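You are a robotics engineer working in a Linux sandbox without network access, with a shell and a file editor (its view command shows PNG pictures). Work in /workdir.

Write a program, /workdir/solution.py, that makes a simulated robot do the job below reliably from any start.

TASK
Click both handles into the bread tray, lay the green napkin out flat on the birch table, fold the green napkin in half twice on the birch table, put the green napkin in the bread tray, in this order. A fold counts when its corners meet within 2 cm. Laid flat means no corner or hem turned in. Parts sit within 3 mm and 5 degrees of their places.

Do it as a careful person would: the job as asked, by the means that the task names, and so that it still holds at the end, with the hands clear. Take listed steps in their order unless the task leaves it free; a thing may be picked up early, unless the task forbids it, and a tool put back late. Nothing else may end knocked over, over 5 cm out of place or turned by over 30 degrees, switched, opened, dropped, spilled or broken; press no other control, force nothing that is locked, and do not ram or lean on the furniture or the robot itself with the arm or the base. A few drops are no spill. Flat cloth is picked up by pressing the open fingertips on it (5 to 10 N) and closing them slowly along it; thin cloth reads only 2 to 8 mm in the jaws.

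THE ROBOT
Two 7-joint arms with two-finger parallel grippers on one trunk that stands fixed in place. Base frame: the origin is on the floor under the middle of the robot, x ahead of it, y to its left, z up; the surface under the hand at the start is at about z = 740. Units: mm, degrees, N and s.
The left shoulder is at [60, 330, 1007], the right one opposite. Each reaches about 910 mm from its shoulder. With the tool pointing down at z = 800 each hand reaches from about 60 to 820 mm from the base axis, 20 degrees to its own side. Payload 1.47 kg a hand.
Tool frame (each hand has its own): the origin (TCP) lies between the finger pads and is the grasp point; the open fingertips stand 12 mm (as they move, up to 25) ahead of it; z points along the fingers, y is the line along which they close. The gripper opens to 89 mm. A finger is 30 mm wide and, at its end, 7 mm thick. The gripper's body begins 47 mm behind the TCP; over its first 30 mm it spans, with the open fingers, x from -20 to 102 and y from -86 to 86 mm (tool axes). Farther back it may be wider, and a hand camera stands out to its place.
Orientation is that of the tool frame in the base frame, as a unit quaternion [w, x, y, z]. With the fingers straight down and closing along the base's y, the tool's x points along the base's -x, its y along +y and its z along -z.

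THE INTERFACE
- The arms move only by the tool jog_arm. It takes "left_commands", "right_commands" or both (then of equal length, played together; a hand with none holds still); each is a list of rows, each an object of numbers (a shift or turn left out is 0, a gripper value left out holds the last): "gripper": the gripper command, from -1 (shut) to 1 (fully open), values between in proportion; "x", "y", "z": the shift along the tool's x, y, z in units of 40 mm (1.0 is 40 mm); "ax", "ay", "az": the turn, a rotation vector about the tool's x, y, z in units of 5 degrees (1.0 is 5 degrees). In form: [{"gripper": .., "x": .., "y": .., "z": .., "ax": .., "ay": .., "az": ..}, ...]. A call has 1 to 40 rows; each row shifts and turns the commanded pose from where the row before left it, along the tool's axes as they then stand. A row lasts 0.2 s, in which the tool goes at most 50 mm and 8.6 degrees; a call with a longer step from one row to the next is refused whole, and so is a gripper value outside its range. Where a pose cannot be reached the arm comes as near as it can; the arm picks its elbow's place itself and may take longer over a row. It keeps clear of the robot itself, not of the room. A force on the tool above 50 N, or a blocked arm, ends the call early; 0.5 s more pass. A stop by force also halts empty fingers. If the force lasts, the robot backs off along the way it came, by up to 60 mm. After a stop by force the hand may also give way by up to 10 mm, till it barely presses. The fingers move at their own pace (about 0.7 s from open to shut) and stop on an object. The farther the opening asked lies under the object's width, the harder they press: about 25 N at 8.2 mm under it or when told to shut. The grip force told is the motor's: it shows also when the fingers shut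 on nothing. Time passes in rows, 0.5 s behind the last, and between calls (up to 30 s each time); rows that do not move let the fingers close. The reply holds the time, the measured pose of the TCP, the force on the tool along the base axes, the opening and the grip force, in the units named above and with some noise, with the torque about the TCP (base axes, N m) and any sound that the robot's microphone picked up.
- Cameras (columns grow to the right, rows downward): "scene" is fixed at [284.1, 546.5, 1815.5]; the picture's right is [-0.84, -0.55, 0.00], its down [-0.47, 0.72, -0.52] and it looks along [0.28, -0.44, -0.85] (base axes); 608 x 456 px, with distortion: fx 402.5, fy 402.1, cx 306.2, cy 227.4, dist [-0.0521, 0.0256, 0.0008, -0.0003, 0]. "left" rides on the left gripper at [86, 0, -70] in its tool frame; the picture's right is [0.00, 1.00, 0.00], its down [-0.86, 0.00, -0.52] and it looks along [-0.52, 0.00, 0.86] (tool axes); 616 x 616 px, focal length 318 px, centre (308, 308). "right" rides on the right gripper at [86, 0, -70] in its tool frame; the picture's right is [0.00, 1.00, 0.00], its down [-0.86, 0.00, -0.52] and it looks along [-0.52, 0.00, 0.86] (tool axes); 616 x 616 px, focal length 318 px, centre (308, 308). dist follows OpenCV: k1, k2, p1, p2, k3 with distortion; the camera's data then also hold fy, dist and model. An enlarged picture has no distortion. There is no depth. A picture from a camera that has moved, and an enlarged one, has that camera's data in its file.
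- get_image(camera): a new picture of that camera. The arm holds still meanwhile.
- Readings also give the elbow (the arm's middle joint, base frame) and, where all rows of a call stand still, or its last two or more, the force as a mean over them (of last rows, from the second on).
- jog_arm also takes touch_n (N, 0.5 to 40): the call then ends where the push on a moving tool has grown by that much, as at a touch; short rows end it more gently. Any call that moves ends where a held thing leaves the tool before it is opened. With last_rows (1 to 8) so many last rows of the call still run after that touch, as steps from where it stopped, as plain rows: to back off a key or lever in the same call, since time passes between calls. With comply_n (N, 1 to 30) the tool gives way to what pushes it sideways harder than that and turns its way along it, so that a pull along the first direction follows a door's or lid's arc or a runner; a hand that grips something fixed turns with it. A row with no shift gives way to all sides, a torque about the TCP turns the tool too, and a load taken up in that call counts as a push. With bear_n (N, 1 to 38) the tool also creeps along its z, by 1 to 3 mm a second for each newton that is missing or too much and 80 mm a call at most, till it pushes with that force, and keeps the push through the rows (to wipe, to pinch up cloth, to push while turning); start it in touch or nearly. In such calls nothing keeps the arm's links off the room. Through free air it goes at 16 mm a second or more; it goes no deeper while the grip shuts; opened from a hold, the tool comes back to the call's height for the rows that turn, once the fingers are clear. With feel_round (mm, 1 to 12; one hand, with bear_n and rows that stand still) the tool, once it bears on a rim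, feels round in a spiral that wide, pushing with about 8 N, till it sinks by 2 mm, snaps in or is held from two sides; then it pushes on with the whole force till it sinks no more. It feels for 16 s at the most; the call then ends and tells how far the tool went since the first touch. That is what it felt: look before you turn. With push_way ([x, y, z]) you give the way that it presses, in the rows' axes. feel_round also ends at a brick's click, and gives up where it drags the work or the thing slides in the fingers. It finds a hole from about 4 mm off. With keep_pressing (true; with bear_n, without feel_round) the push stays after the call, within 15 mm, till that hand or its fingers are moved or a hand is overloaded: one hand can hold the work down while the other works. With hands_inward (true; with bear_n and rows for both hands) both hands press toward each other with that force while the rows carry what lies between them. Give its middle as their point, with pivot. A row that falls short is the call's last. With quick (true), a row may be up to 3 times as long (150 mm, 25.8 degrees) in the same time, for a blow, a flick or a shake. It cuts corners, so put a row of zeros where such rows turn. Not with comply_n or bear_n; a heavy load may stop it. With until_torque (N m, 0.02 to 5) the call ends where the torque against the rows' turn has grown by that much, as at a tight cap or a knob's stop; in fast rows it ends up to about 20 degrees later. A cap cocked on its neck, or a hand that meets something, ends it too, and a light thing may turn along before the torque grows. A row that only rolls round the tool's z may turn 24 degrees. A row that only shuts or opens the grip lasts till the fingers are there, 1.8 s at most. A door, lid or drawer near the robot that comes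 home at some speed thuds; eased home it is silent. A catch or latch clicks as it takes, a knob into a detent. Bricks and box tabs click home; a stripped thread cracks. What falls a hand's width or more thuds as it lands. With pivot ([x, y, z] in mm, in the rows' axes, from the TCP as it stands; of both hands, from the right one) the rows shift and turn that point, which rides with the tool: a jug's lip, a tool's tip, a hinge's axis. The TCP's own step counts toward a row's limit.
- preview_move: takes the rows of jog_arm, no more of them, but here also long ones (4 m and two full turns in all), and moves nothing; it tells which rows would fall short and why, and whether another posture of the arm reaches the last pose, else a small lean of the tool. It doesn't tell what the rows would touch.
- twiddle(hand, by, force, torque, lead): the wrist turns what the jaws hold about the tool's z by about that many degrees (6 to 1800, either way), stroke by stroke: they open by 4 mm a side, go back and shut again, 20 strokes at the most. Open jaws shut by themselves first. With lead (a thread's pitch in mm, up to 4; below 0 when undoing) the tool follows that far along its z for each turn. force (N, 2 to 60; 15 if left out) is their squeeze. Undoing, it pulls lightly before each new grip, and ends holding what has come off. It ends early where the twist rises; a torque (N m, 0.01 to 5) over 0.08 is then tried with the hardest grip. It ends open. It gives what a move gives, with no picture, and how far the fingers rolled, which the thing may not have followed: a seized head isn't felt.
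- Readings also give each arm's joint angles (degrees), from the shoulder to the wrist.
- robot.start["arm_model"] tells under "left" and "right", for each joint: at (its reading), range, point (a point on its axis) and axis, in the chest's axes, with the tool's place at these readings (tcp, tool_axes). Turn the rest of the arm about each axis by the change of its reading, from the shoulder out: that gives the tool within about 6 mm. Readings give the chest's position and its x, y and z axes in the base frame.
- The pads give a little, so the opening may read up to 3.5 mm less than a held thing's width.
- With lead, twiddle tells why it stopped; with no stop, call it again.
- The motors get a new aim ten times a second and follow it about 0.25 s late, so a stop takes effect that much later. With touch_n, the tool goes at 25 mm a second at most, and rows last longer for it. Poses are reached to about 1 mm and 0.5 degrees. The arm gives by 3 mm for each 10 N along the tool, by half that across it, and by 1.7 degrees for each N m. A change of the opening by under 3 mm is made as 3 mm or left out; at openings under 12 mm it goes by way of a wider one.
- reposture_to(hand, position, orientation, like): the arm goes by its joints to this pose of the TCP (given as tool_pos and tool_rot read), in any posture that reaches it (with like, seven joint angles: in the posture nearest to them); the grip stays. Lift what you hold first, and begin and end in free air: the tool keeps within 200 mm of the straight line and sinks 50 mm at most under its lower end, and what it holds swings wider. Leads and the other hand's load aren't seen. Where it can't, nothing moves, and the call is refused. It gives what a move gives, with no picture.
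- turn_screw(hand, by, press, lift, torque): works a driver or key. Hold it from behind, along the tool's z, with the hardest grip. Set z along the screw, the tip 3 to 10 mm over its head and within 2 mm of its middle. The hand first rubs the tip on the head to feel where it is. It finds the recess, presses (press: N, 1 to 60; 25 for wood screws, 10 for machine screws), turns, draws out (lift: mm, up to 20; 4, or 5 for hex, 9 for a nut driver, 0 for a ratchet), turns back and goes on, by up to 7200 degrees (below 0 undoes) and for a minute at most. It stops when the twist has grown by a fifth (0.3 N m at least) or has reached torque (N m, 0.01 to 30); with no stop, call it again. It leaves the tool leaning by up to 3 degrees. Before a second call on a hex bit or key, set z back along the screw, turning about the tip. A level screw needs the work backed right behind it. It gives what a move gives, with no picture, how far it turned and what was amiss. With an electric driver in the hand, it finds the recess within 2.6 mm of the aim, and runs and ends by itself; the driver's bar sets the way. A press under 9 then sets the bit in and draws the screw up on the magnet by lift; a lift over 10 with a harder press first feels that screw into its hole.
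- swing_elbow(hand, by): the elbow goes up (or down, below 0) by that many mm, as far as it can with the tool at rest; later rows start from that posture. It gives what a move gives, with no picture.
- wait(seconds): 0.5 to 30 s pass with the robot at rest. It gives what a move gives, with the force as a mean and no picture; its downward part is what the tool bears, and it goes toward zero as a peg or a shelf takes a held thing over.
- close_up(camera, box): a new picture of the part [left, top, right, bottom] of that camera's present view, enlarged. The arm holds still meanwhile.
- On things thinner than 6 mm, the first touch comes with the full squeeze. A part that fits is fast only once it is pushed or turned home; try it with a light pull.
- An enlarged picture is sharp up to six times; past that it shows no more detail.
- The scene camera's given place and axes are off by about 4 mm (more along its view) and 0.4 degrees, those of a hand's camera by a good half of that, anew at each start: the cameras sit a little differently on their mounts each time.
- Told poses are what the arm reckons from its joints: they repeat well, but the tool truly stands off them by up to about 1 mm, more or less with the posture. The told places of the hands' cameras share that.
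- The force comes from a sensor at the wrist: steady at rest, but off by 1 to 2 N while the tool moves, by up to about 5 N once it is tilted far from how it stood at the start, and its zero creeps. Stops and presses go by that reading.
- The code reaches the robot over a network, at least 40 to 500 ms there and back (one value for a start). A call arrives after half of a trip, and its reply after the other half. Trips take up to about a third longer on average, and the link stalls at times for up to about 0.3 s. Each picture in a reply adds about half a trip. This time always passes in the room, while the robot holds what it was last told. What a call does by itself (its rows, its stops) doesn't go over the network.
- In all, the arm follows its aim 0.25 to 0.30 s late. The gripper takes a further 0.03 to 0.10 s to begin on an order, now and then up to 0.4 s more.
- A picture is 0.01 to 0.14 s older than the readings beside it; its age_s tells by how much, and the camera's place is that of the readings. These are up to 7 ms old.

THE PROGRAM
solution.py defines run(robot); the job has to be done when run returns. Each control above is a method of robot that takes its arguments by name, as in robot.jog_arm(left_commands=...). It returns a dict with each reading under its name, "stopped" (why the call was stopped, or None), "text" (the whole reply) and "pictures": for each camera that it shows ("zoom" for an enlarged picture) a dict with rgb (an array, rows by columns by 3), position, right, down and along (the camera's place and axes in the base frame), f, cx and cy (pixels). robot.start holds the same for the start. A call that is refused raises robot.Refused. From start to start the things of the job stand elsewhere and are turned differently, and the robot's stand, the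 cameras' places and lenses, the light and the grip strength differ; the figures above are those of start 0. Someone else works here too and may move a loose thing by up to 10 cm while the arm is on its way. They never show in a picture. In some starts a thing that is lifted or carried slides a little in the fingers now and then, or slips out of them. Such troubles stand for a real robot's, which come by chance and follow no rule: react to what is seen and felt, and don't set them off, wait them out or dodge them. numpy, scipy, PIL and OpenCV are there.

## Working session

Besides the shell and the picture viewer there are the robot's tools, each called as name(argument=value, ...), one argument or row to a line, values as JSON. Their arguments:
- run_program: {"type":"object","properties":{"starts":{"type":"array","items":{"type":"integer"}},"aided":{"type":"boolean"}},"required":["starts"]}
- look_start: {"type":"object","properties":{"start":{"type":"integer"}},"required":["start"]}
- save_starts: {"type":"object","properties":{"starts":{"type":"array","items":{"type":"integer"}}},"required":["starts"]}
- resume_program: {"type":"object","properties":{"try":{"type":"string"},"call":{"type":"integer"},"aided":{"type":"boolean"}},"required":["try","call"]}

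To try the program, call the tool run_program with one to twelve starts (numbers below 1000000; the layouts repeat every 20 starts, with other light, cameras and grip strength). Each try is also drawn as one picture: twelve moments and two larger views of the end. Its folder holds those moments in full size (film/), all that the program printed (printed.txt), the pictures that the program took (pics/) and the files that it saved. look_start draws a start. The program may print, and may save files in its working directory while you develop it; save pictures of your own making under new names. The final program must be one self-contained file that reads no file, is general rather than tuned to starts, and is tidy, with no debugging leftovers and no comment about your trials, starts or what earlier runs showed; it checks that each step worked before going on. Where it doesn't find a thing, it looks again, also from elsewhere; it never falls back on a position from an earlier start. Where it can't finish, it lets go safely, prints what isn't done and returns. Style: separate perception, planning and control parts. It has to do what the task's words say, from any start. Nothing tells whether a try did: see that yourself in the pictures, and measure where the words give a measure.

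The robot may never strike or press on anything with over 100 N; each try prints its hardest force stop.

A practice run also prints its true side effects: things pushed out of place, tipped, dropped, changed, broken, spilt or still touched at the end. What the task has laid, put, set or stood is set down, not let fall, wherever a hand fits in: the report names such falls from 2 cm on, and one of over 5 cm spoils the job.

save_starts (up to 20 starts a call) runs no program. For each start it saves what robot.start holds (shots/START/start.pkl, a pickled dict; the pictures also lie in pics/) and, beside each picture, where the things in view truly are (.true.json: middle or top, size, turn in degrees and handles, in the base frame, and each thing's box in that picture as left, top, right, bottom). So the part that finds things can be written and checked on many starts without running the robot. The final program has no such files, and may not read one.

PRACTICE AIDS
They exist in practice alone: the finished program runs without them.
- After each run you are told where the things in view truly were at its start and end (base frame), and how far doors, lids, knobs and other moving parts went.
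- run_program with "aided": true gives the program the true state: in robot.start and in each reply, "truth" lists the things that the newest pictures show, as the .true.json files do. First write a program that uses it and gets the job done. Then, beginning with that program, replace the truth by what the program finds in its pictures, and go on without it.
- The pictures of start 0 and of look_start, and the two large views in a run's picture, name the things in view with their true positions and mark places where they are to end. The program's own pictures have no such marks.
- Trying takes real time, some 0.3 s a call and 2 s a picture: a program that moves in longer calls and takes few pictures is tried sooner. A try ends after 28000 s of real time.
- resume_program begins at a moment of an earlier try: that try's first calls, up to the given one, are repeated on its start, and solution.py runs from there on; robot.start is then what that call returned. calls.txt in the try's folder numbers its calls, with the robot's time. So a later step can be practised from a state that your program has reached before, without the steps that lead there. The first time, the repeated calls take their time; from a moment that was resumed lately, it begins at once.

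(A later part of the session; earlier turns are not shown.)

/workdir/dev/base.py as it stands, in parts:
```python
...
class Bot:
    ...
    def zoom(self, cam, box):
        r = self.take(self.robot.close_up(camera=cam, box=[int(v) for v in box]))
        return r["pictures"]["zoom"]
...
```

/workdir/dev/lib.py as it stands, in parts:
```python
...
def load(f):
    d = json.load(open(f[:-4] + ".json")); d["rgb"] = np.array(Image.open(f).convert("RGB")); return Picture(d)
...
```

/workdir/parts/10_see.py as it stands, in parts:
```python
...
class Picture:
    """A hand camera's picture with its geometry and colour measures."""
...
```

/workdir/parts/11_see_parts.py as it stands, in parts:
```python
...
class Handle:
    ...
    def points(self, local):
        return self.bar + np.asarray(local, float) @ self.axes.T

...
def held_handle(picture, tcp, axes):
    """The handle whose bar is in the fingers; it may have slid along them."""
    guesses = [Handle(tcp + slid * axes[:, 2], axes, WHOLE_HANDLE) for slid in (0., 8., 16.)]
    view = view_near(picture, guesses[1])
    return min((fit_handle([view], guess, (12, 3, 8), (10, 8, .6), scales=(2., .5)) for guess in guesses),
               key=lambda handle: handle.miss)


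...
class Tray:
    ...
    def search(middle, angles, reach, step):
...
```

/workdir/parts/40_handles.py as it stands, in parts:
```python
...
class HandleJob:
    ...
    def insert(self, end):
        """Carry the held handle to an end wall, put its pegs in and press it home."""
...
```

View /workdir/tmp/m.png

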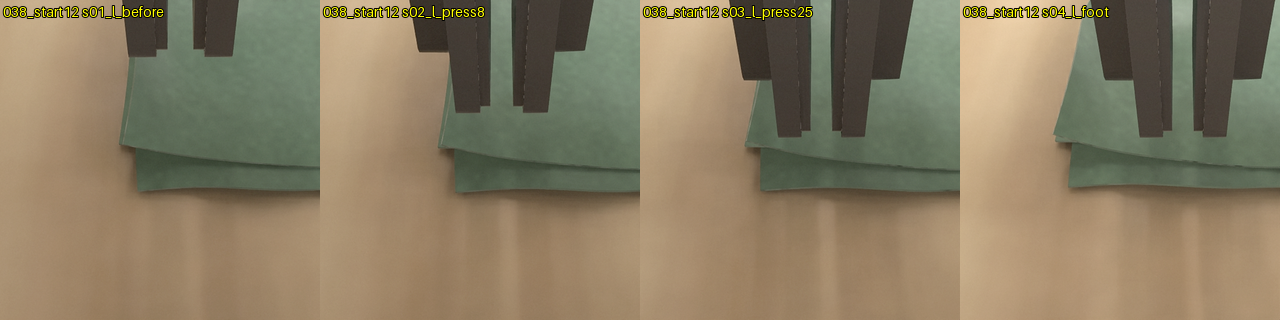

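```bash
cd /workdir && cat parts/11_see_parts.py parts/40_handles.py dev/h2.py
```

```text
def handle_spheres():
    """The handle as spheres (along the bar, across it, toward the pegs, radius)."""
    bend, spheres = 12., []
    for side in (-1, 1):
        leg = side * PEG_SPACING / 2
        spheres += [(side * b, 0, 0, 4) for b in np.arange(0, abs(leg) - bend, 1.5)]
        spheres += [(leg - side * bend * (1 - math.sin(a)), 0, bend * (1 - math.cos(a)), 4)
                    for a in np.linspace(0, math.pi / 2, 14)]
        spheres += [(leg, 0, p, 4) for p in np.arange(bend + 1.5, PEG_TIP - 3, 1.5)]
        for a in np.linspace(0, 2 * math.pi, 24, endpoint=False):
            spheres += [(leg + radius * math.cos(a), radius * math.sin(a), p, 1.3)
                        for radius, p in ((4.9, COLLAR - 1.3), (2.7, PEG_TIP - 1.3))]
    return np.array(spheres, float)


WHOLE_HANDLE = handle_spheres()
SEATED_HANDLE = WHOLE_HANDLE[WHOLE_HANDLE[:, 2] + WHOLE_HANDLE[:, 3] < COLLAR + .1]


@dataclass
class Handle:
    """A handle's pose: the middle of its bar and its axes (along the bar, across, to the pegs)."""
    bar: np.ndarray
    axes: np.ndarray
    shape: np.ndarray       # the spheres that can be seen
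    miss: float = 0.        # how badly the pose fits the pictures, in mm

    def points(self, local):
        return self.bar + np.asarray(local, float) @ self.axes.T

    def corners(self):
        return self.points([(b, 0, p) for b in (-48, 48) for p in (-6, PEG_TIP + 2)])

    @property
    def tilt(self):
        return angle_between(self.axes[:, 2], [0, 0, -1])


def seated_handle(xy, level, yaw):
    """A handle that stands on its collars on a level."""
    return Handle(np.r_[xy[:2], level + COLLAR], tool_axes(pose(xy, level, yaw)), SEATED_HANDLE)


def brass_patches(picture):
    """Masks of the brass things, the largest first."""
    soft = cv2.GaussianBlur(picture.rgb.astype(np.float32), (0, 0), .7) + 7.
    gold = np.log(np.sqrt(soft[..., 0] * soft[..., 1]) / soft[..., 2])
    gold -= np.median(gold[picture.wood]) if picture.wood.sum() > 2000 else .45
    brass = ndimage.binary_closing(gold > .27, np.ones((3, 3)))
    labels, count = ndimage.label(ndimage.binary_dilation(brass, iterations=3))     # bridges the glints
    seeds = ndimage.sum(gold > .6, labels, range(1, count + 1))
    return [ndimage.binary_fill_holes(brass & (labels == k + 1)) for k in np.argsort(-seeds) if seeds[k] > 40]


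class BrassView:
    """The rays that graze the brass in one picture, away from the dark fingers."""

    def __init__(self, picture, patches):
        self.picture = picture
        self.mask = np.any(patches, 0) if patches else np.zeros(picture.rgb.shape[:2], bool)
        self.gaps = cv2.distanceTransform((~self.mask).astype(np.uint8), cv2.DIST_L2, 3)
        darkest = ndimage.minimum_filter(picture.brightness, 5)
        lit = darkest > .2 * np.percentile(picture.brightness, 80)
        pixels = np.vstack([np.argwhere(np.diff(self.mask, axis=0) & lit[1:])[:, ::-1] + [0, .5],
                            np.argwhere(np.diff(self.mask, axis=1) & lit[:, 1:])[:, ::-1] + [.5, 0]])
        rays = picture.rays(np.random.default_rng(0).permutation(pixels)[:400])
        self.rays = rays / np.linalg.norm(rays, axis=1, keepdims=True)

    def clearance(self, handle):
        """How far each ray passes from the handle's surface."""
        centres = handle.points(handle.shape[:, :3]) - self.picture.position
        aside = np.sqrt(np.maximum((centres ** 2).sum(1) - (self.rays @ centres.T) ** 2, 0))
        return (aside - handle.shape[:, 3]).min(1)

    def share_seen(self, handle):
        """The share of the handle that falls on brass."""
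        points = handle.points(handle.shape[handle.shape[:, 3] == 4, :3])
        gaps = ndimage.map_coordinates(self.gaps, self.picture.pixels(points)[:, ::-1].T, order=0, cval=1e3)
        return float(np.mean(gaps * distance(handle.bar, self.picture.position) / self.picture.focal < 3.))


def view_near(picture, guess, reach=14.):
    """The view of those patches of brass that lie mostly within reach of a guess."""
    views = [BrassView(picture, [patch]) for patch in brass_patches(picture)]
    return BrassView(picture, [v.mask for v in views if len(v.rays) and np.median(v.clearance(guess)) < reach])


def fit_handle(views, guess, shift=(20., 20., 20.), turn=(20., 20., 20.), rounds=30, scales=(6., 1.5, .5)):
    """The pose near the guess that fits the views; shift and turn say how sure the guess is."""
    spread = np.r_[shift, turn, .3]     # the last is how much too thin the brass looks

    def moved(x):
        turned = guess.axes @ Rotation.from_rotvec(x[3:6], degrees=True).as_matrix()
        return Handle(guess.bar + guess.axes @ x[:3], turned, guess.shape)

    def misses(x):
        return np.concatenate([view.clearance(moved(x)) for view in views]) + x[6]

    def residuals(x, scale):
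        miss = misses(x)
        return np.r_[np.sign(miss) * np.sqrt(np.log1p((miss / scale) ** 2)), 2 * x / spread]

    x = np.zeros(7)
    if sum(len(view.rays) for view in views) < 40:
        return Handle(guess.bar, guess.axes, guess.shape, math.inf)
    for scale in scales:
        x = least_squares(residuals, x, args=(scale,), x_scale=np.minimum(spread, 1.), max_nfev=rounds, xtol=1e-4).x
    handle = moved(x)
    unseen = 1 - np.mean([view.share_seen(handle) for view in views])
    miss = np.clip(misses(x), -5., 5.)
    handle.miss = float(np.mean(np.maximum(miss, -miss / 3)) + 5 * unseen)
    return handle


def seated_in(picture, patch, level):
    """The handle that the patch shows, if it stands on its collars on this level."""
    middle, along, _ = fit_line(picture.on_level(np.argwhere(patch)[:, ::-1], level + COLLAR - 8))
    guess = seated_handle(middle, level, heading(along))
    handle = fit_handle([BrassView(picture, [patch])], guess, (20, 20, 1.5), (1, 1, 20))
    return handle if handle.miss < .8 else None


def held_handle(picture, tcp, axes):
    """The handle whose bar is in the fingers; it may have slid along them."""
    guesses = [Handle(tcp + slid * axes[:, 2], axes, WHOLE_HANDLE) for slid in (0., 8., 16.)]
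    view = view_near(picture, guesses[1])
    return min((fit_handle([view], guess, (12, 3, 8), (10, 8, .6), scales=(2., .5)) for guess in guesses),
               key=lambda handle: handle.miss)


def loose_handle(views):
    """The pose of a handle that lies or stands in any way, from views of it alone."""
    spots = [(view.picture.position, unit(view.rays.mean(0))) for view in views]
    planes = [np.eye(3) - np.outer(ray, ray) for _, ray in spots]
    middle = np.linalg.solve(sum(planes), sum(plane @ eye for plane, (eye, _) in zip(planes, spots)))
    guesses = [tool_axes(pose(middle, 0, yaw, lean * direction(yaw + 90)))
               for lean, yaws in ((90, range(0, 360, 30)), (0, range(0, 180, 30))) for yaw in yaws]
    fits = [fit_handle(views, Handle(middle - 20 * axes[:, 2], axes, WHOLE_HANDLE), (30, 30, 30), (60, 60, 60), 12)
            for axes in guesses]
    return fit_handle(views, min(fits, key=lambda handle: handle.miss))


@dataclass
class Tray:
    """The tray's middle, and the direction from its right end wall to its left one."""
    middle: np.ndarray
    along: np.ndarray

    def socket(self, end):
        """The middle between the two holes of the right (-1) or left (1) end wall."""
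        return self.middle + end * SOCKET_OFFSET * self.along


def find_tray(picture, near, reach=220.):
    """The dark rectangle of the tray's size within reach of a place, or None."""
    light = np.log(picture.brightness)
    half = np.array(TRAY_SIZE) / 2

    def search(middle, angles, reach, step):
        best = (-1., None)
        offsets = np.arange(-reach - half[0] - 20, reach + half[0] + 20, step)
        u, v = np.meshgrid(offsets, offsets, indexing="ij")
        for angle in angles:
            along = direction(angle)
            xy = middle + u[..., None] * along + v[..., None] * left_of(along)
            top = picture.sample(light, xy, RIM)
            sides = []
            for k in (0, 1):
                for side in (1, -1):
                    rim, near_out, far_out = (np.roll(top, -side * round((half[k] + out) / step), k)
                                              for out in (-4, 4, 18))
                    rise = np.clip(near_out - rim, 0, .45) - np.clip(far_out - near_out, 0, .3) * (far_out > 0)
                    sides.append(ndimage.uniform_filter1d(rise * (rim > 0), int(2 * half[1 - k] / step), axis=1 - k))
            score = np.mean(sides, 0) * (np.maximum(abs(u), abs(v)) <= reach)
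            peak = np.unravel_index(np.argmax(score), score.shape)
            if score[peak] > best[0]:
                best = (score[peak], Tray(xy[peak], along))
        return best

    _, rough = search(np.asarray(near, float), np.arange(50., 131., 2.), reach, 3.)
    score, tray = search(rough.middle, heading(rough.along) + np.arange(-2., 2.1, .5), 8., 1.)
    return tray if score > .11 else None


def find_hole(picture, near, reach):
    """The pixel of the dark hole in the rim within reach of a place, or None."""
    step = .25
    offsets = np.arange(-reach - 8, reach + 8, step)
    xy = near + np.dstack(np.meshgrid(offsets, offsets, indexing="ij"))
    light = np.log(picture.sample(picture.brightness, xy, RIM) + 1.)
    radius = np.hypot(*np.meshgrid(*[np.arange(-7, 7.1, step)] * 2))
    disc, ring = radius < 3.8, (radius > 5.4) & (radius < 7.)
    score = cv2.filter2D(light, -1, (ring / ring.sum() - disc / disc.sum()).astype(np.float32))
    score[np.linalg.norm(xy - near, axis=2) > reach] = 0
    peak = np.unravel_index(np.argmax(score), score.shape)
    away = np.linalg.norm(xy - xy[peak], axis=2)
    inside, around = np.median(light[away < 3]), np.percentile(light[(away > 5.4) & (away < 7)], 30)
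    if around - inside < .35:
        return None
    weight = np.clip((np.exp(around) - np.exp(light)) / (np.exp(around) - np.exp(inside)) * 3 - 1, 0, 1) * (away < 6)
    return picture.pixels(np.r_[(xy * weight[..., None]).sum((0, 1)) / weight.sum(), RIM])


def find_socket(picture, middle, across, reach=24.):
    """The middle (x, y, z) and direction of the pair of holes near a place, or None.

    The holes' known spacing gives their distance from the camera."""
    pixels = [find_hole(picture, middle + side * PEG_SPACING / 2 * across, reach) for side in (-1, 1)]
    if any(p is None for p in pixels):
        return None
    holes = np.c_[picture.on_level(pixels, RIM), [RIM, RIM]]
    scale = PEG_SPACING / distance(*holes)
    if abs(scale - 1) > .06:
        return None
    return picture.position + scale * (holes.mean(0) - picture.position), unit((holes[1] - holes[0])[:2])


# ----------------------------------------------------------------- the job

TRAY_VIEWS = [(480., -410.), (430., -520.), (430., -280.), (520., -680.), (560., -120.), (680., -410.)]


class HandleJob:
    """Takes each handle from the block, or from where it fell, and clicks it into the tray."""

    hand = "right"

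    def __init__(self, arms):
        self.arms = arms
        self.tray = None
        self.open_ends = [-1, 1]

    def run(self):
        for _ in range(10):
            if self.fetch() and self.insert(self.open_ends[0]):
                self.open_ends.pop(0)
            if not self.open_ends:
                return
        raise Trouble("the handles are not both clicked into the tray")

    def overview(self, xy, opening=None):
        self.arms.move({self.hand: viewing_pose(self.hand, xy, 460., 180.)}, opening=opening)
        picture = self.arms.picture(self.hand)
        self.tray = find_tray(picture, xy) or self.tray
        return picture

    def holds(self, hand):
        return 3. < self.arms.gap(hand) < 14.

    def is_fitted(self, picture, patch):
        middle = picture.on_level(np.argwhere(patch)[:, ::-1], RIM + 30).mean(0)
        ends = [end for end in (-1, 1) if end not in self.open_ends]
        return any(distance(middle, self.tray.socket(end)) < 30 for end in ends)

    def fetch(self):
        """Get a handle into the fingers, pegs down."""
        for xy in TRAY_VIEWS:
            picture = self.overview(xy, FULL_OPENING)
            patches = [p for p in brass_patches(picture) if self.tray and not self.is_fitted(picture, p)]
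            standing = [seated_in(picture, patch, BLOCK_TOP) for patch in patches]
            for patch, handle in zip(patches, standing):
                if handle is None and patch.sum() > 250:
                    return self.fetch_loose(picture.on_level(np.argwhere(patch)[:, ::-1], TABLE + 15).mean(0))
            if any(standing):
                return self.fetch_standing(min(filter(None, standing), key=lambda handle: handle.bar[1]))
        raise Trouble("the tray or a handle is nowhere to be seen")

    def fetch_standing(self, handle):
        arms, hand = self.arms, self.hand
        grip = bar_grip(handle, easy_yaw(hand, handle.bar) - 60)
        aside = np.r_[35 * left_of(direction(grip[3])), 75, 0, 0, 0]
        arms.move({hand: grip + aside}, opening=60)
        picture = arms.picture(hand)
        handle = fit_handle([view_near(picture, handle)], handle, (20, 20, 3), (2, 2, 10))
        print("standing", handle.bar, handle.miss)
        return handle.miss < .8 and self.draw_out(bar_grip(seated_handle(handle.bar, BLOCK_TOP, heading(handle.axes[:, 0])), grip[3]))

    def draw_out(self, grip):
        """Grip an upright handle and lift it till its pegs are clear."""
        arms, hand = self.arms, self.hand
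        arms.move({hand: backed_off(grip, 40)}, opening=30)
        if arms.move({hand: grip}, step=10, rest=1, touch_n=8):
            arms.move({hand: backed_off(grip, 70)})
            return False
        arms.grip([hand], [0, 0])
        arms.move({hand: backed_off(grip, 28)}, step=10)
        clear = pose(grip, max(arms.pose(hand)[2], RIM + PEG_TIP + 20), grip[3])
        arms.move({hand: clear}, step=20)
        return self.holds(hand)

    def insert(self, end):
        """Carry the held handle to an end wall, put its pegs in and press it home."""
        arms, hand = self.arms, self.hand
        nudges = [(0, 0), (0, 0), (1.2, 0), (-1.2, 0), (0, 1.2), (0, -1.2), (2.4, 0), (-2.4, 0)]
        for nudge in nudges:
            seat = self.aim_at_socket(end)
            if not self.holds(hand):
                return False
            if seat is None:
                continue
            seat[:2] += nudge
            arms.move({hand: seat + [0, 0, 26, 0, 0, 0]}, step=20, rest=2)
            arms.move({hand: seat + [0, 0, 26, 0, 0, 0]}, rest=1)
            arms.move({hand: seat + [0, 0, 3, 0, 0, 0]}, step=3, touch_n=4)
            print("seat", seat, arms.pose(hand) - seat)
            if not self.holds(hand) or arms.pose(hand)[2] < seat[2] + 11:
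                return self.press_home(seat)
            arms.move({hand: seat + [0, 0, 36, 0, 0, 0]}, step=15)
        raise Trouble("a handle does not go into the tray's holes")

    def aim_at_socket(self, end):
        """Look at the held handle and the holes together; gives the pose that seats it."""
        arms, hand = self.arms, self.hand
        across = -left_of(self.tray.along)
        beside = self.tray.socket(end) - 35 * end * self.tray.along - 12 * across
        height = max(RIM + PEG_TIP + 24, min(arms.pose(hand)[2], 890))
        look = pose(beside, height, nearest_turn(heading(across), 180, 180))
        arms.move({hand: [pose(arms.pose(hand), height, arms.pose(hand)[3]), look]}, step=36, rest=2)
        if not self.holds(hand):
            return None
        tcp, axes = arms.place(hand), arms.axes(hand)
        wide = arms.picture(hand)
        holes = [[*(self.tray.socket(end) + side * 70 * across), RIM] for side in (1, -1)]
        picture = arms.close_up(hand, wide.pixels([*Handle(tcp, axes, WHOLE_HANDLE).corners(), *holes]), 25)
        handle, socket = held_handle(picture, tcp, axes), find_socket(picture, self.tray.socket(end), across)
        print("held", axes.T @ (handle.bar - tcp), handle.tilt, handle.miss, "socket", socket)
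        if socket is None:
            self.overview(self.tray.middle + [90, 0])
            return None
        middle, across = socket
        self.tray = Tray(middle[:2] - end * SOCKET_OFFSET * left_of(across), left_of(across))
        if handle.miss > 1.:
            return None
        self.bar_in_tool = axes.T @ (handle.bar - tcp)
        return seating_pose(tcp, axes, handle, middle, across, look[3])

    def press_home(self, seat):
        """Let go, and push on the bar with the shut fingertips till the pegs snap in."""
        arms, hand = self.arms, self.hand
        bar = seat[:3] + tool_axes(seat) @ self.bar_in_tool
        clicks = arms.clicks
        arms.grip([hand], [24])
        for along in (0, 18, -18):
            top = pose(bar[:2] + along * direction(seat[3]), RIM + COLLAR + 4 + FINGERTIP, seat[3])
            arms.move({hand: pose(arms.pose(hand), top[2] + 16, seat[3])}, step=20)
            arms.move({hand: top + [0, 0, 14, 0, 0, 0]}, opening=0, rest=2)
            arms.move({hand: top - [0, 0, 3, 0, 0, 0]}, step=4, touch_n=4)
            if abs(arms.pose(hand)[2] - top[2]) > 12:
                break
            for force in (18, 33):
                if arms.clicks == clicks:
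                    arms.jog({hand: [{}] * 9}, bear_n=force)
            if arms.clicks > clicks:
                break
        arms.move({hand: arms.shifted(hand, z=50)}, step=20)
        return arms.clicks > clicks

    def survey_loose(self, hand, xy):
        """The pose of the handle that lies near a place, seen from two sides."""
        views = []
        for side in (-1, 1):
            self.arms.move({hand: viewing_pose(hand, xy + side * 50 * left_of(outward(hand, xy)), 250.)},
                           opening=FULL_OPENING)
            picture = self.arms.picture(hand)
            places = [(distance(picture.on_level(np.argwhere(patch)[:, ::-1], TABLE + 15).mean(0), xy), k, patch)
                      for k, patch in enumerate(brass_patches(picture)) if patch.sum() > 300]
            if not places or min(places)[0] > 70:
                return None
            views.append(BrassView(picture, [min(places)[2]]))
        handle = loose_handle(views)
        print("loose", handle.bar, handle.axes[:, 2], handle.miss)
        return handle if handle.miss < 2.5 else None

    def fetch_loose(self, xy):
        """Pick up a fallen handle; the left hand turns it upright for the right one."""
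        arms = self.arms
        handle = self.survey_loose(self.hand, xy)
        if handle is None:
            return False
        if handle.tilt < 35:
            return self.draw_out(bar_grip(handle, easy_yaw(self.hand, xy)))
        spot = np.array([440., max(self.tray.middle[1] + 270., -110.)])
        if distance(xy, spot) > 70 and not self.shift_lying(handle, spot):
            return False
        arms.move({self.hand: PARK[self.hand]})
        try:
            handle = self.survey_loose("left", spot)
            return handle is not None and self.hand_over(handle, spot)
        finally:
            arms.move({"left": arms.shifted("left", y=60, z=30)}, opening=40)
            arms.move({"left": PARK["left"]})

    def nip(self, hand, point, yaw):
        """Take a lying rod between the fingertips."""
        arms = self.arms
        arms.move({hand: [pose(point, 900, yaw), pose(point, point[2] + 75, yaw)]}, opening=24)
        arms.move({hand: pose(point, point[2] + 10, yaw)}, step=4, touch_n=4)
        if arms.pose(hand)[2] < point[2] + FINGERTIP + 2:
            arms.grip([hand], [0, 0])
        arms.move({hand: pose(point, 860, yaw)}, step=15)
        return self.holds(hand)

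    def shift_lying(self, handle, spot):
        """Lay a lying handle down where both hands reach it, its pegs to the left."""
        arms, hand = self.arms, self.hand
        turn = nearest_turn(90 - heading(handle.axes[:, 2]), 0)
        middle = (easy_yaw(hand, handle.bar) + easy_yaw(hand, spot) - turn) / 2
        for extra in (0, 180):
            for point, line in lying_grips(handle):
                yaw = nearest_turn(heading(line) + 90, middle, 180)
                yaw = nearest_turn(yaw + extra, easy_yaw(hand, point))
                if self.nip(hand, point, yaw):
                    end_yaw = np.clip(yaw + turn, easy_yaw(hand, spot) - 150, easy_yaw(hand, spot) + 150)
                    arms.move({hand: [pose(spot, 860, end_yaw), pose(spot, 800, end_yaw)]}, step=30)
                    arms.move({hand: pose(spot, 760, end_yaw)}, step=4, touch_n=3)
                    arms.grip([hand], [26])
                    arms.move({hand: arms.shifted(hand, z=90)})
                    return True
        return False

    def hand_over(self, handle, spot):
        """The left hand lifts the handle by a leg and holds it upright for the right hand."""
        arms = self.arms
        yaw = nearest_turn(heading(handle.axes[:, 2]) + 180, easy_yaw("left", spot))
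        point, _ = max(lying_grips(handle)[1:], key=lambda grip: (handle.bar - grip[0])[:2] @ left_of(direction(yaw)))
        if not self.nip("left", point, yaw):
            return False
        place, axes = arms.place("left"), arms.axes("left")
        local = Handle(axes.T @ (handle.bar - point + [0, 0, -20]), axes.T @ handle.axes, WHOLE_HANDLE)
        arms.move({"left": [pose(spot, 930, 270), pose(spot, 940, 270, (0, -90))]}, step=30, turn=6)
        place, axes = arms.place("left"), arms.axes("left")
        guess = Handle(place + axes @ local.bar, axes @ local.axes, WHOLE_HANDLE)
        above = pose(guess.bar[:2] + [0, -45], guess.bar[2] + 85, 180)
        arms.move({self.hand: [pose([380, -250], above[2], 180), above]}, opening=60)
        if not self.holds("left"):
            return False
        handle = fit_handle([view_near(arms.picture(self.hand), guess, 20.)], guess, (10, 10, 10), (15, 15, 15))
        print("offered", guess.bar, handle.bar, handle.tilt, handle.miss)
        grip = bar_grip(handle, 180., -4.)
        arms.move({self.hand: backed_off(grip, 45)}, opening=26)
        arms.move({self.hand: grip}, step=8, rest=1, touch_n=5)
        arms.grip([self.hand], [0, 0])
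        if not self.holds(self.hand):
            arms.move({self.hand: backed_off(grip, 60)}, opening=26)
            arms.move({self.hand: PARK[self.hand]})
            arms.move({"left": [pose(spot, 930, 270), pose(spot, 800, 270)]}, step=30, turn=6)
            arms.move({"left": pose(spot, 760, 270)}, step=4, touch_n=3)
            arms.grip(["left"], [26])
            arms.move({"left": arms.shifted("left", z=80)})
            return False
        arms.grip(["left"], [26])
        arms.move({"left": backed_off(arms.pose("left"), 50)}, step=20)
        return True


def run(robot):
    np.set_printoptions(precision=1, suppress=True, linewidth=200)
    arms = Arms(robot)
    job = HandleJob(arms)
    job.run()
    job.overview([450, -410], FULL_OPENING)
    print("! clicks", arms.clicks)
```

```bash
cd /workdir && ls runs/021_start10/pics | head -30 | tr '\n' ' '; cat runs/021_start10/pics/$(ls runs/021_start10/pics | grep zoom | grep json | head -1); echo; for s in 9 10 3; do grep -hE "^(held|seat|standing)" runs/021_start$s/log.txt | cut -c1-130 | head -12; echo; done; ls runs | grep -E "^02[0-3]" | tr '\n' ' '
```

```text
000_left.json 000_left.png 000_right.json 000_right.png 000_scene.json 000_scene.png 003_right.json 003_right.png 005_right.json 005_right.png 014_right.json 014_right.png 015_zoom.json 015_zoom.png 023_right.json 023_right.png 024_zoom.json 024_zoom.png 032_right.json 032_right.png 033_zoom.json 033_zoom.png 040_right.json 040_right.png 041_zoom.json 041_zoom.png 049_right.json 049_right.png 050_zoom.json 050_zoom.png {"position": [503.6, -454.6, 926.8], "right": [0.0742, -0.9973, 0.0018], "down": [-0.8552, -0.0627, 0.5145], "along": [-0.5129, -0.0397, -0.8575], "f": 446.1, "cx": 248.4, "cy": 290.5, "age_s": 0.096}
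standing [ 575.5 -412.8  820.9] 2.0598022893586996
standing [ 579.7 -406.7  802.2] 0.12270515215917036
held [-1.   3.3  5.2] 2.1733043594716333 0.15416585210550568 socket (array([ 340.8, -446.7,  766.9]), array([ 1. , -0.1]))
seat [ 342.1 -443.4  813.   173.1    0.6   -1.9] [ 1.   0.2 17.3 -0.   0.  -0.1]
held [-1.5  3.1  5.3] 2.6777694778605983 0.16355233116218598 socket (array([ 340.6, -446.6,  766.9]), array([ 1. , -0.1]))
seat [ 342.4 -443.5  813.1  173.7    0.7   -2.3] [-1.  -0.1 14.2  0.1  0.2  0.2]
held [-1.5  2.7  5.3] 1.7915818745660068 0.1516526535920952 socket (array([ 341.3, -446.5,  766.9]), array([ 1. , -0.1]))
seat [ 344.2 -443.8  813.1  174.3    0.7   -2. ] [ 0.8  0.3 16.9  0.1  0.1  0.1]
held [-1.7  2.8  5.6] 2.2128391207941793 0.16576996890760323 socket (array([ 341.2, -446.4,  766.9]), array([ 1. , -0.1]))
seat [ 341.9 -443.5  813.4  174.2    1.1   -2.1] [ 0.2 -0.1  3.1  0.3  0.2 -0.1]
standing [ 568.6 -287.2  801.8] 0.12451818029000876
held [-1.3  3.1  5.7] 3.403478791898572 0.14470441174760112 socket (array([ 368.8, -191. ,  767.4]), array([ 1. , -0.1]))

standing [ 638.3 -437.3  806.7] 0.11206256492225297
held [-0.5  3.4  0.6] 2.27693154641939 0.2856760834946299 socket (array([ 433. , -496. ,  772.4]), array([1. , 0.1]))
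seat [ 433.3 -492.6  813.9  183.4    0.7   -2.2] [-0.  -0.2 16.4 -0.   0.1  0.4]
held [-0.6  3.3  0.9] 2.827764307270289 0.2682645528559096 socket (array([ 432.8, -496.1,  772.5]), array([1. , 0.1]))
seat [ 433.2 -492.7  814.2  183.2    1.5   -2.7] [-0.  -0.5 16.3 -0.3 -0.1 -0. ]
held [-0.5  3.2  0.6] 3.2425665662487937 0.29069991269964374 socket (array([ 432.9, -495.9,  772.4]), array([1. , 0.1]))
seat [ 434.4 -492.7  813.8  183.2    1.6   -3. ] [-0.5 -0.1 16.3 -0.3 -0.1  0.3]
held [-0.5  3.2  1.1] 4.243822803804363 0.30797871242286673 socket (array([ 433.1, -496.2,  772.2]), array([1. , 0.1]))
seat [ 432.1 -492.9  814.   183.8    2.    -4. ] [-0.3 -0.4 13.5 -0.   0.1  0. ]
held [-0.9  3.1  0.8] 3.4767530747095763 0.27883809565360296 socket (array([ 433.1, -495.9,  772.5]), array([1. , 0.1]))
seat [ 433.8 -491.5  814.2  183.2    2.    -3. ] [ 0.3  0.3 16.  -0.1  0.1  0.1]
held [-0.8  2.9  0.4] 4.362444962981613 0.30582334640836945 socket (array([ 433.2, -495.9,  772.3]), array([1. , 0.1]))

standing [ 642.8 -543.3  803.4] 0.11630690555086039
held [-2.5  0.5  4.2] 0.3786871881211316 0.2808369083224846 socket (array([ 424.4, -604.7,  769.9]), array([1. , 0.1]))
seat [ 426.9 -604.   815.1  183.5   -0.4   -0.4] [-0.1 -0.2  2.7 -0.   0.2 -0.2]
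standing [ 628.8 -423.3  802.4] 0.10987793674560695
held [-1.6  0.4  3.3] 0.6848904738486298 0.14844912648715566 socket (array([ 408.3, -348.1,  769.8]), array([1. , 0.1]))
seat [ 409.8 -347.6  814.2  183.6    0.4   -0.5] [-0.3 -0.1 15.   0.1 -0.2  0.2]
held [-1.7  0.   3.2] 0.39169106475952475 0.1509024907278085 socket (array([ 408.4, -348. ,  769.8]), array([1. , 0.1]))
seat [ 410.1 -347.7  814.1  184.3    0.3   -0.7] [-0.2  0.7 13.5 -0.  -0.1 -0.4]
held [-1.6  0.2  3.6] 0.665667546436573 0.13764601232393614 socket (array([ 408.9, -347.8,  769.9]), array([1. , 0.1]))
seat [ 411.7 -347.4  814.5  183.7    0.4   -0.7] [ 0.7 -0.1 16.1  0.1 -0.  -0. ]
held [-1.6  0.5  3.1] 0.8462870254612609 0.1224917061648825 socket (array([ 408.9, -347.9,  769.6]), array([1. , 0.1]))
seat [ 409.2 -347.2  813.8  183.3    0.4   -0.5] [-0.1  0.   3.5  0.1  0.1  0.2]

020_start0 020_start1 020_start10 020_start11 020_start2 020_start3 020_start4 020_start5 020_start6 020_start7 020_start8 020_start9 021_start0 021_start1 021_start10 021_start12 021_start13 021_start14 021_start15 021_start16 021_start2 021_start3 021_start7 021_start9 022_start4 023_start4 
```

```bash
cd /workdir && cat > dev/t7.py <<'E'
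import sys,glob,json,numpy as np,math,re
from PIL import Image
sys.path.insert(0,'.'); import solution as S
def spheres(bend,rod,collar,thick,cr,tip,cham):
    sp=[]
    for side in (-1,1):
        leg=side*40
        sp+=[(side*b,0,0,rod) for b in np.arange(0,40-bend,1.5)]
        sp+=[(leg-side*bend*(1-math.sin(a)),0,bend*(1-math.cos(a)),rod) for a in np.linspace(0,math.pi/2,14)]
        sp+=[(leg,0,p,rod) for p in np.arange(bend+1.5,tip-4,1.5)]
        for a in np.linspace(0,2*math.pi,24,endpoint=False):
            sp+=[(leg+r*math.cos(a),r*math.sin(a),p,1.) for r,p in ((cr-1,collar-1),(cr-1,collar-thick+1),(rod-1,tip-cham-.4),(rod-cham-.4,tip-1))]
    return np.array(sp,float)
models={'old':S.WHOLE_HANDLE,'new':spheres(12.5,4,41.4,4.5,5.8,60,1.5),'new59':spheres(12.5,4,41,4,6,59,1.)}
for d in sorted(glob.glob('runs/021_start*')):
    log=open(d+'/log.txt').read().split('\n')
    held=[(i,l) for i,l in enumerate(log) if l.startswith('held')]
    zs=sorted(glob.glob(d+'/pics/*zoom.json'))
    if not zs or not held: continue
    for j in ([0,len(zs)-1] if len(zs)>1 else [0]):
        data=json.load(open(zs[j])); data['rgb']=np.array(Image.open(zs[j][:-4]+'png').convert('RGB'))
        P=S.Picture(data); r,dn,al=P.axes
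        axes=np.c_[-.856*dn-.517*al, r, -.517*dn+.856*al]
        tcp=P.position-axes@S.CAMERA_IN_TOOL
        m=re.search(r'array\(\[(.*?)\]\)',held[min(j,len(held)-1)][1])
        if not m: continue
        sz=float(m.group(1).split(',')[2])
        out=[]
        for n,M in models.items():
            S.WHOLE_HANDLE=M; h=S.held_handle(P,tcp,axes)
            tip=axes.T@(h.points([0,0,60])-tcp); b=axes.T@(h.bar-tcp)
            out.append('%s z%+.1f tipx%+.1f tilt%+.1f m%.2f'%(n,b[2]+sz-772,tip[0],math.degrees((axes.T@h.axes)[0,2]),h.miss))
        print(d[9:],j,*out,sep=' | ')
E
python3 dev/t7.py
```

```text
start1 | 0 | old z+1.5 tipx-0.4 tilt-0.1 m0.30 | new z+0.7 tipx+0.6 tilt+0.0 m0.31 | new59 z+0.4 tipx+1.1 tilt+1.0 m0.29
start1 | 1 | old z+17.8 tipx-1.0 tilt-0.0 m0.12 | new z+16.9 tipx-0.0 tilt+0.6 m0.14 | new59 z+16.8 tipx+0.2 tilt+0.7 m0.12
start10 | 0 | old z+1.1 tipx-0.7 tilt-0.5 m0.29 | new z+0.9 tipx-0.2 tilt-0.7 m0.31 | new59 z+0.2 tipx+0.6 tilt+0.4 m0.29
start10 | 7 | old z+1.1 tipx-3.8 tilt-3.5 m0.31 | new z+0.7 tipx-3.0 tilt-3.0 m0.33 | new59 z+0.6 tipx-2.9 tilt-2.9 m0.31
start12 | 0 | old z+3.0 tipx-3.0 tilt-2.4 m0.13 | new z+0.1 tipx+1.1 tilt+1.5 m0.14 | new59 z+1.9 tipx-1.7 tilt-1.6 m0.12
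start12 | 3 | old z+0.3 tipx-1.1 tilt-0.6 m0.13 | new z-0.6 tipx-0.1 tilt-0.0 m0.15 | new59 z-0.6 tipx+0.0 tilt-0.1 m0.13
start13 | 0 | old z+1.8 tipx-1.5 tilt+0.7 m0.28 | new z-1.4 tipx+3.1 tilt+4.7 m0.28 | new59 z+1.0 tipx-0.4 tilt+0.9 m0.27
start13 | 5 | old z+0.8 tipx-1.3 tilt-0.0 m0.12 | new z+0.1 tipx-0.4 tilt+0.4 m0.14 | new59 z-0.2 tipx+0.1 tilt+0.9 m0.11
start14 | 0 | old z+2.2 tipx+0.2 tilt+0.9 m0.20 | new z-1.2 tipx+5.1 tilt+5.2 m0.20 | new59 z+1.3 tipx+1.4 tilt+1.4 m0.19
start14 | 4 | old z+7.2 tipx-3.6 tilt-2.1 m0.11 | new z+4.2 tipx+0.8 tilt+2.2 m0.12 | new59 z+6.2 tipx-2.4 tilt-1.4 m0.10
start15 | 0 | old z+1.3 tipx-1.5 tilt-0.6 m0.14 | new z+0.6 tipx-0.6 tilt-0.2 m0.16 | new59 z+0.3 tipx-0.2 tilt+0.3 m0.14
start15 | 4 | old z+0.4 tipx-0.6 tilt-1.1 m0.15 | new z-0.5 tipx+0.4 tilt-0.5 m0.17 | new59 z-0.5 tipx+0.5 tilt-0.3 m0.14
start16 | 0 | old z+1.4 tipx-2.6 tilt-0.7 m0.27 | new z+0.7 tipx-1.6 tilt+0.2 m0.28 | new59 z+0.3 tipx-1.1 tilt+0.7 m0.26
start16 | 4 | old z-0.7 tipx-0.8 tilt-0.5 m0.14 | new z-1.5 tipx+0.1 tilt-0.2 m0.15 | new59 z-1.6 tipx+0.3 tilt+0.0 m0.13
start2 | 0 | old z+2.2 tipx-1.8 tilt-0.5 m0.32 | new z-1.4 tipx+3.4 tilt+4.6 m0.32 | new59 z-1.4 tipx+3.3 tilt+4.6 m0.31
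start2 | 3 | old z+1.6 tipx-3.2 tilt-0.6 m0.13 | new z+0.7 tipx-2.1 tilt+0.1 m0.15 | new59 z+0.5 tipx-1.9 tilt+0.2 m0.13
start3 | 0 | old z+1.9 tipx-1.5 tilt+0.5 m0.28 | new z+1.1 tipx-0.3 tilt+1.5 m0.29 | new59 z+0.9 tipx-0.1 tilt+1.6 m0.27
start3 | 4 | old z+0.6 tipx-1.5 tilt-0.3 m0.12 | new z-0.1 tipx-0.6 tilt+0.2 m0.14 | new59 z-0.3 tipx-0.3 tilt+0.4 m0.12
start7 | 0 | old z+2.2 tipx-1.5 tilt-0.2 m0.24 | new z-0.7 tipx+3.0 tilt+3.8 m0.23 | new59 z+1.3 tipx-0.3 tilt+0.3 m0.23
start7 | 1 | old z+21.8 tipx-2.1 tilt-1.1 m0.13 | new z+20.9 tipx-1.3 tilt-0.6 m0.15 | new59 z+20.8 tipx-1.1 tilt-0.6 m0.13
start9 | 0 | old z-0.4 tipx-1.8 tilt-1.1 m0.15 | new z-0.9 tipx-0.8 tilt-0.3 m0.17 | new59 z-1.2 tipx-0.5 tilt-0.0 m0.15
start9 | 7 | old z+0.3 tipx-3.0 tilt-2.0 m0.15 | new z-0.5 tipx-2.2 tilt-1.9 m0.17 | new59 z-0.8 tipx-1.7 tilt-1.1 m0.14
```

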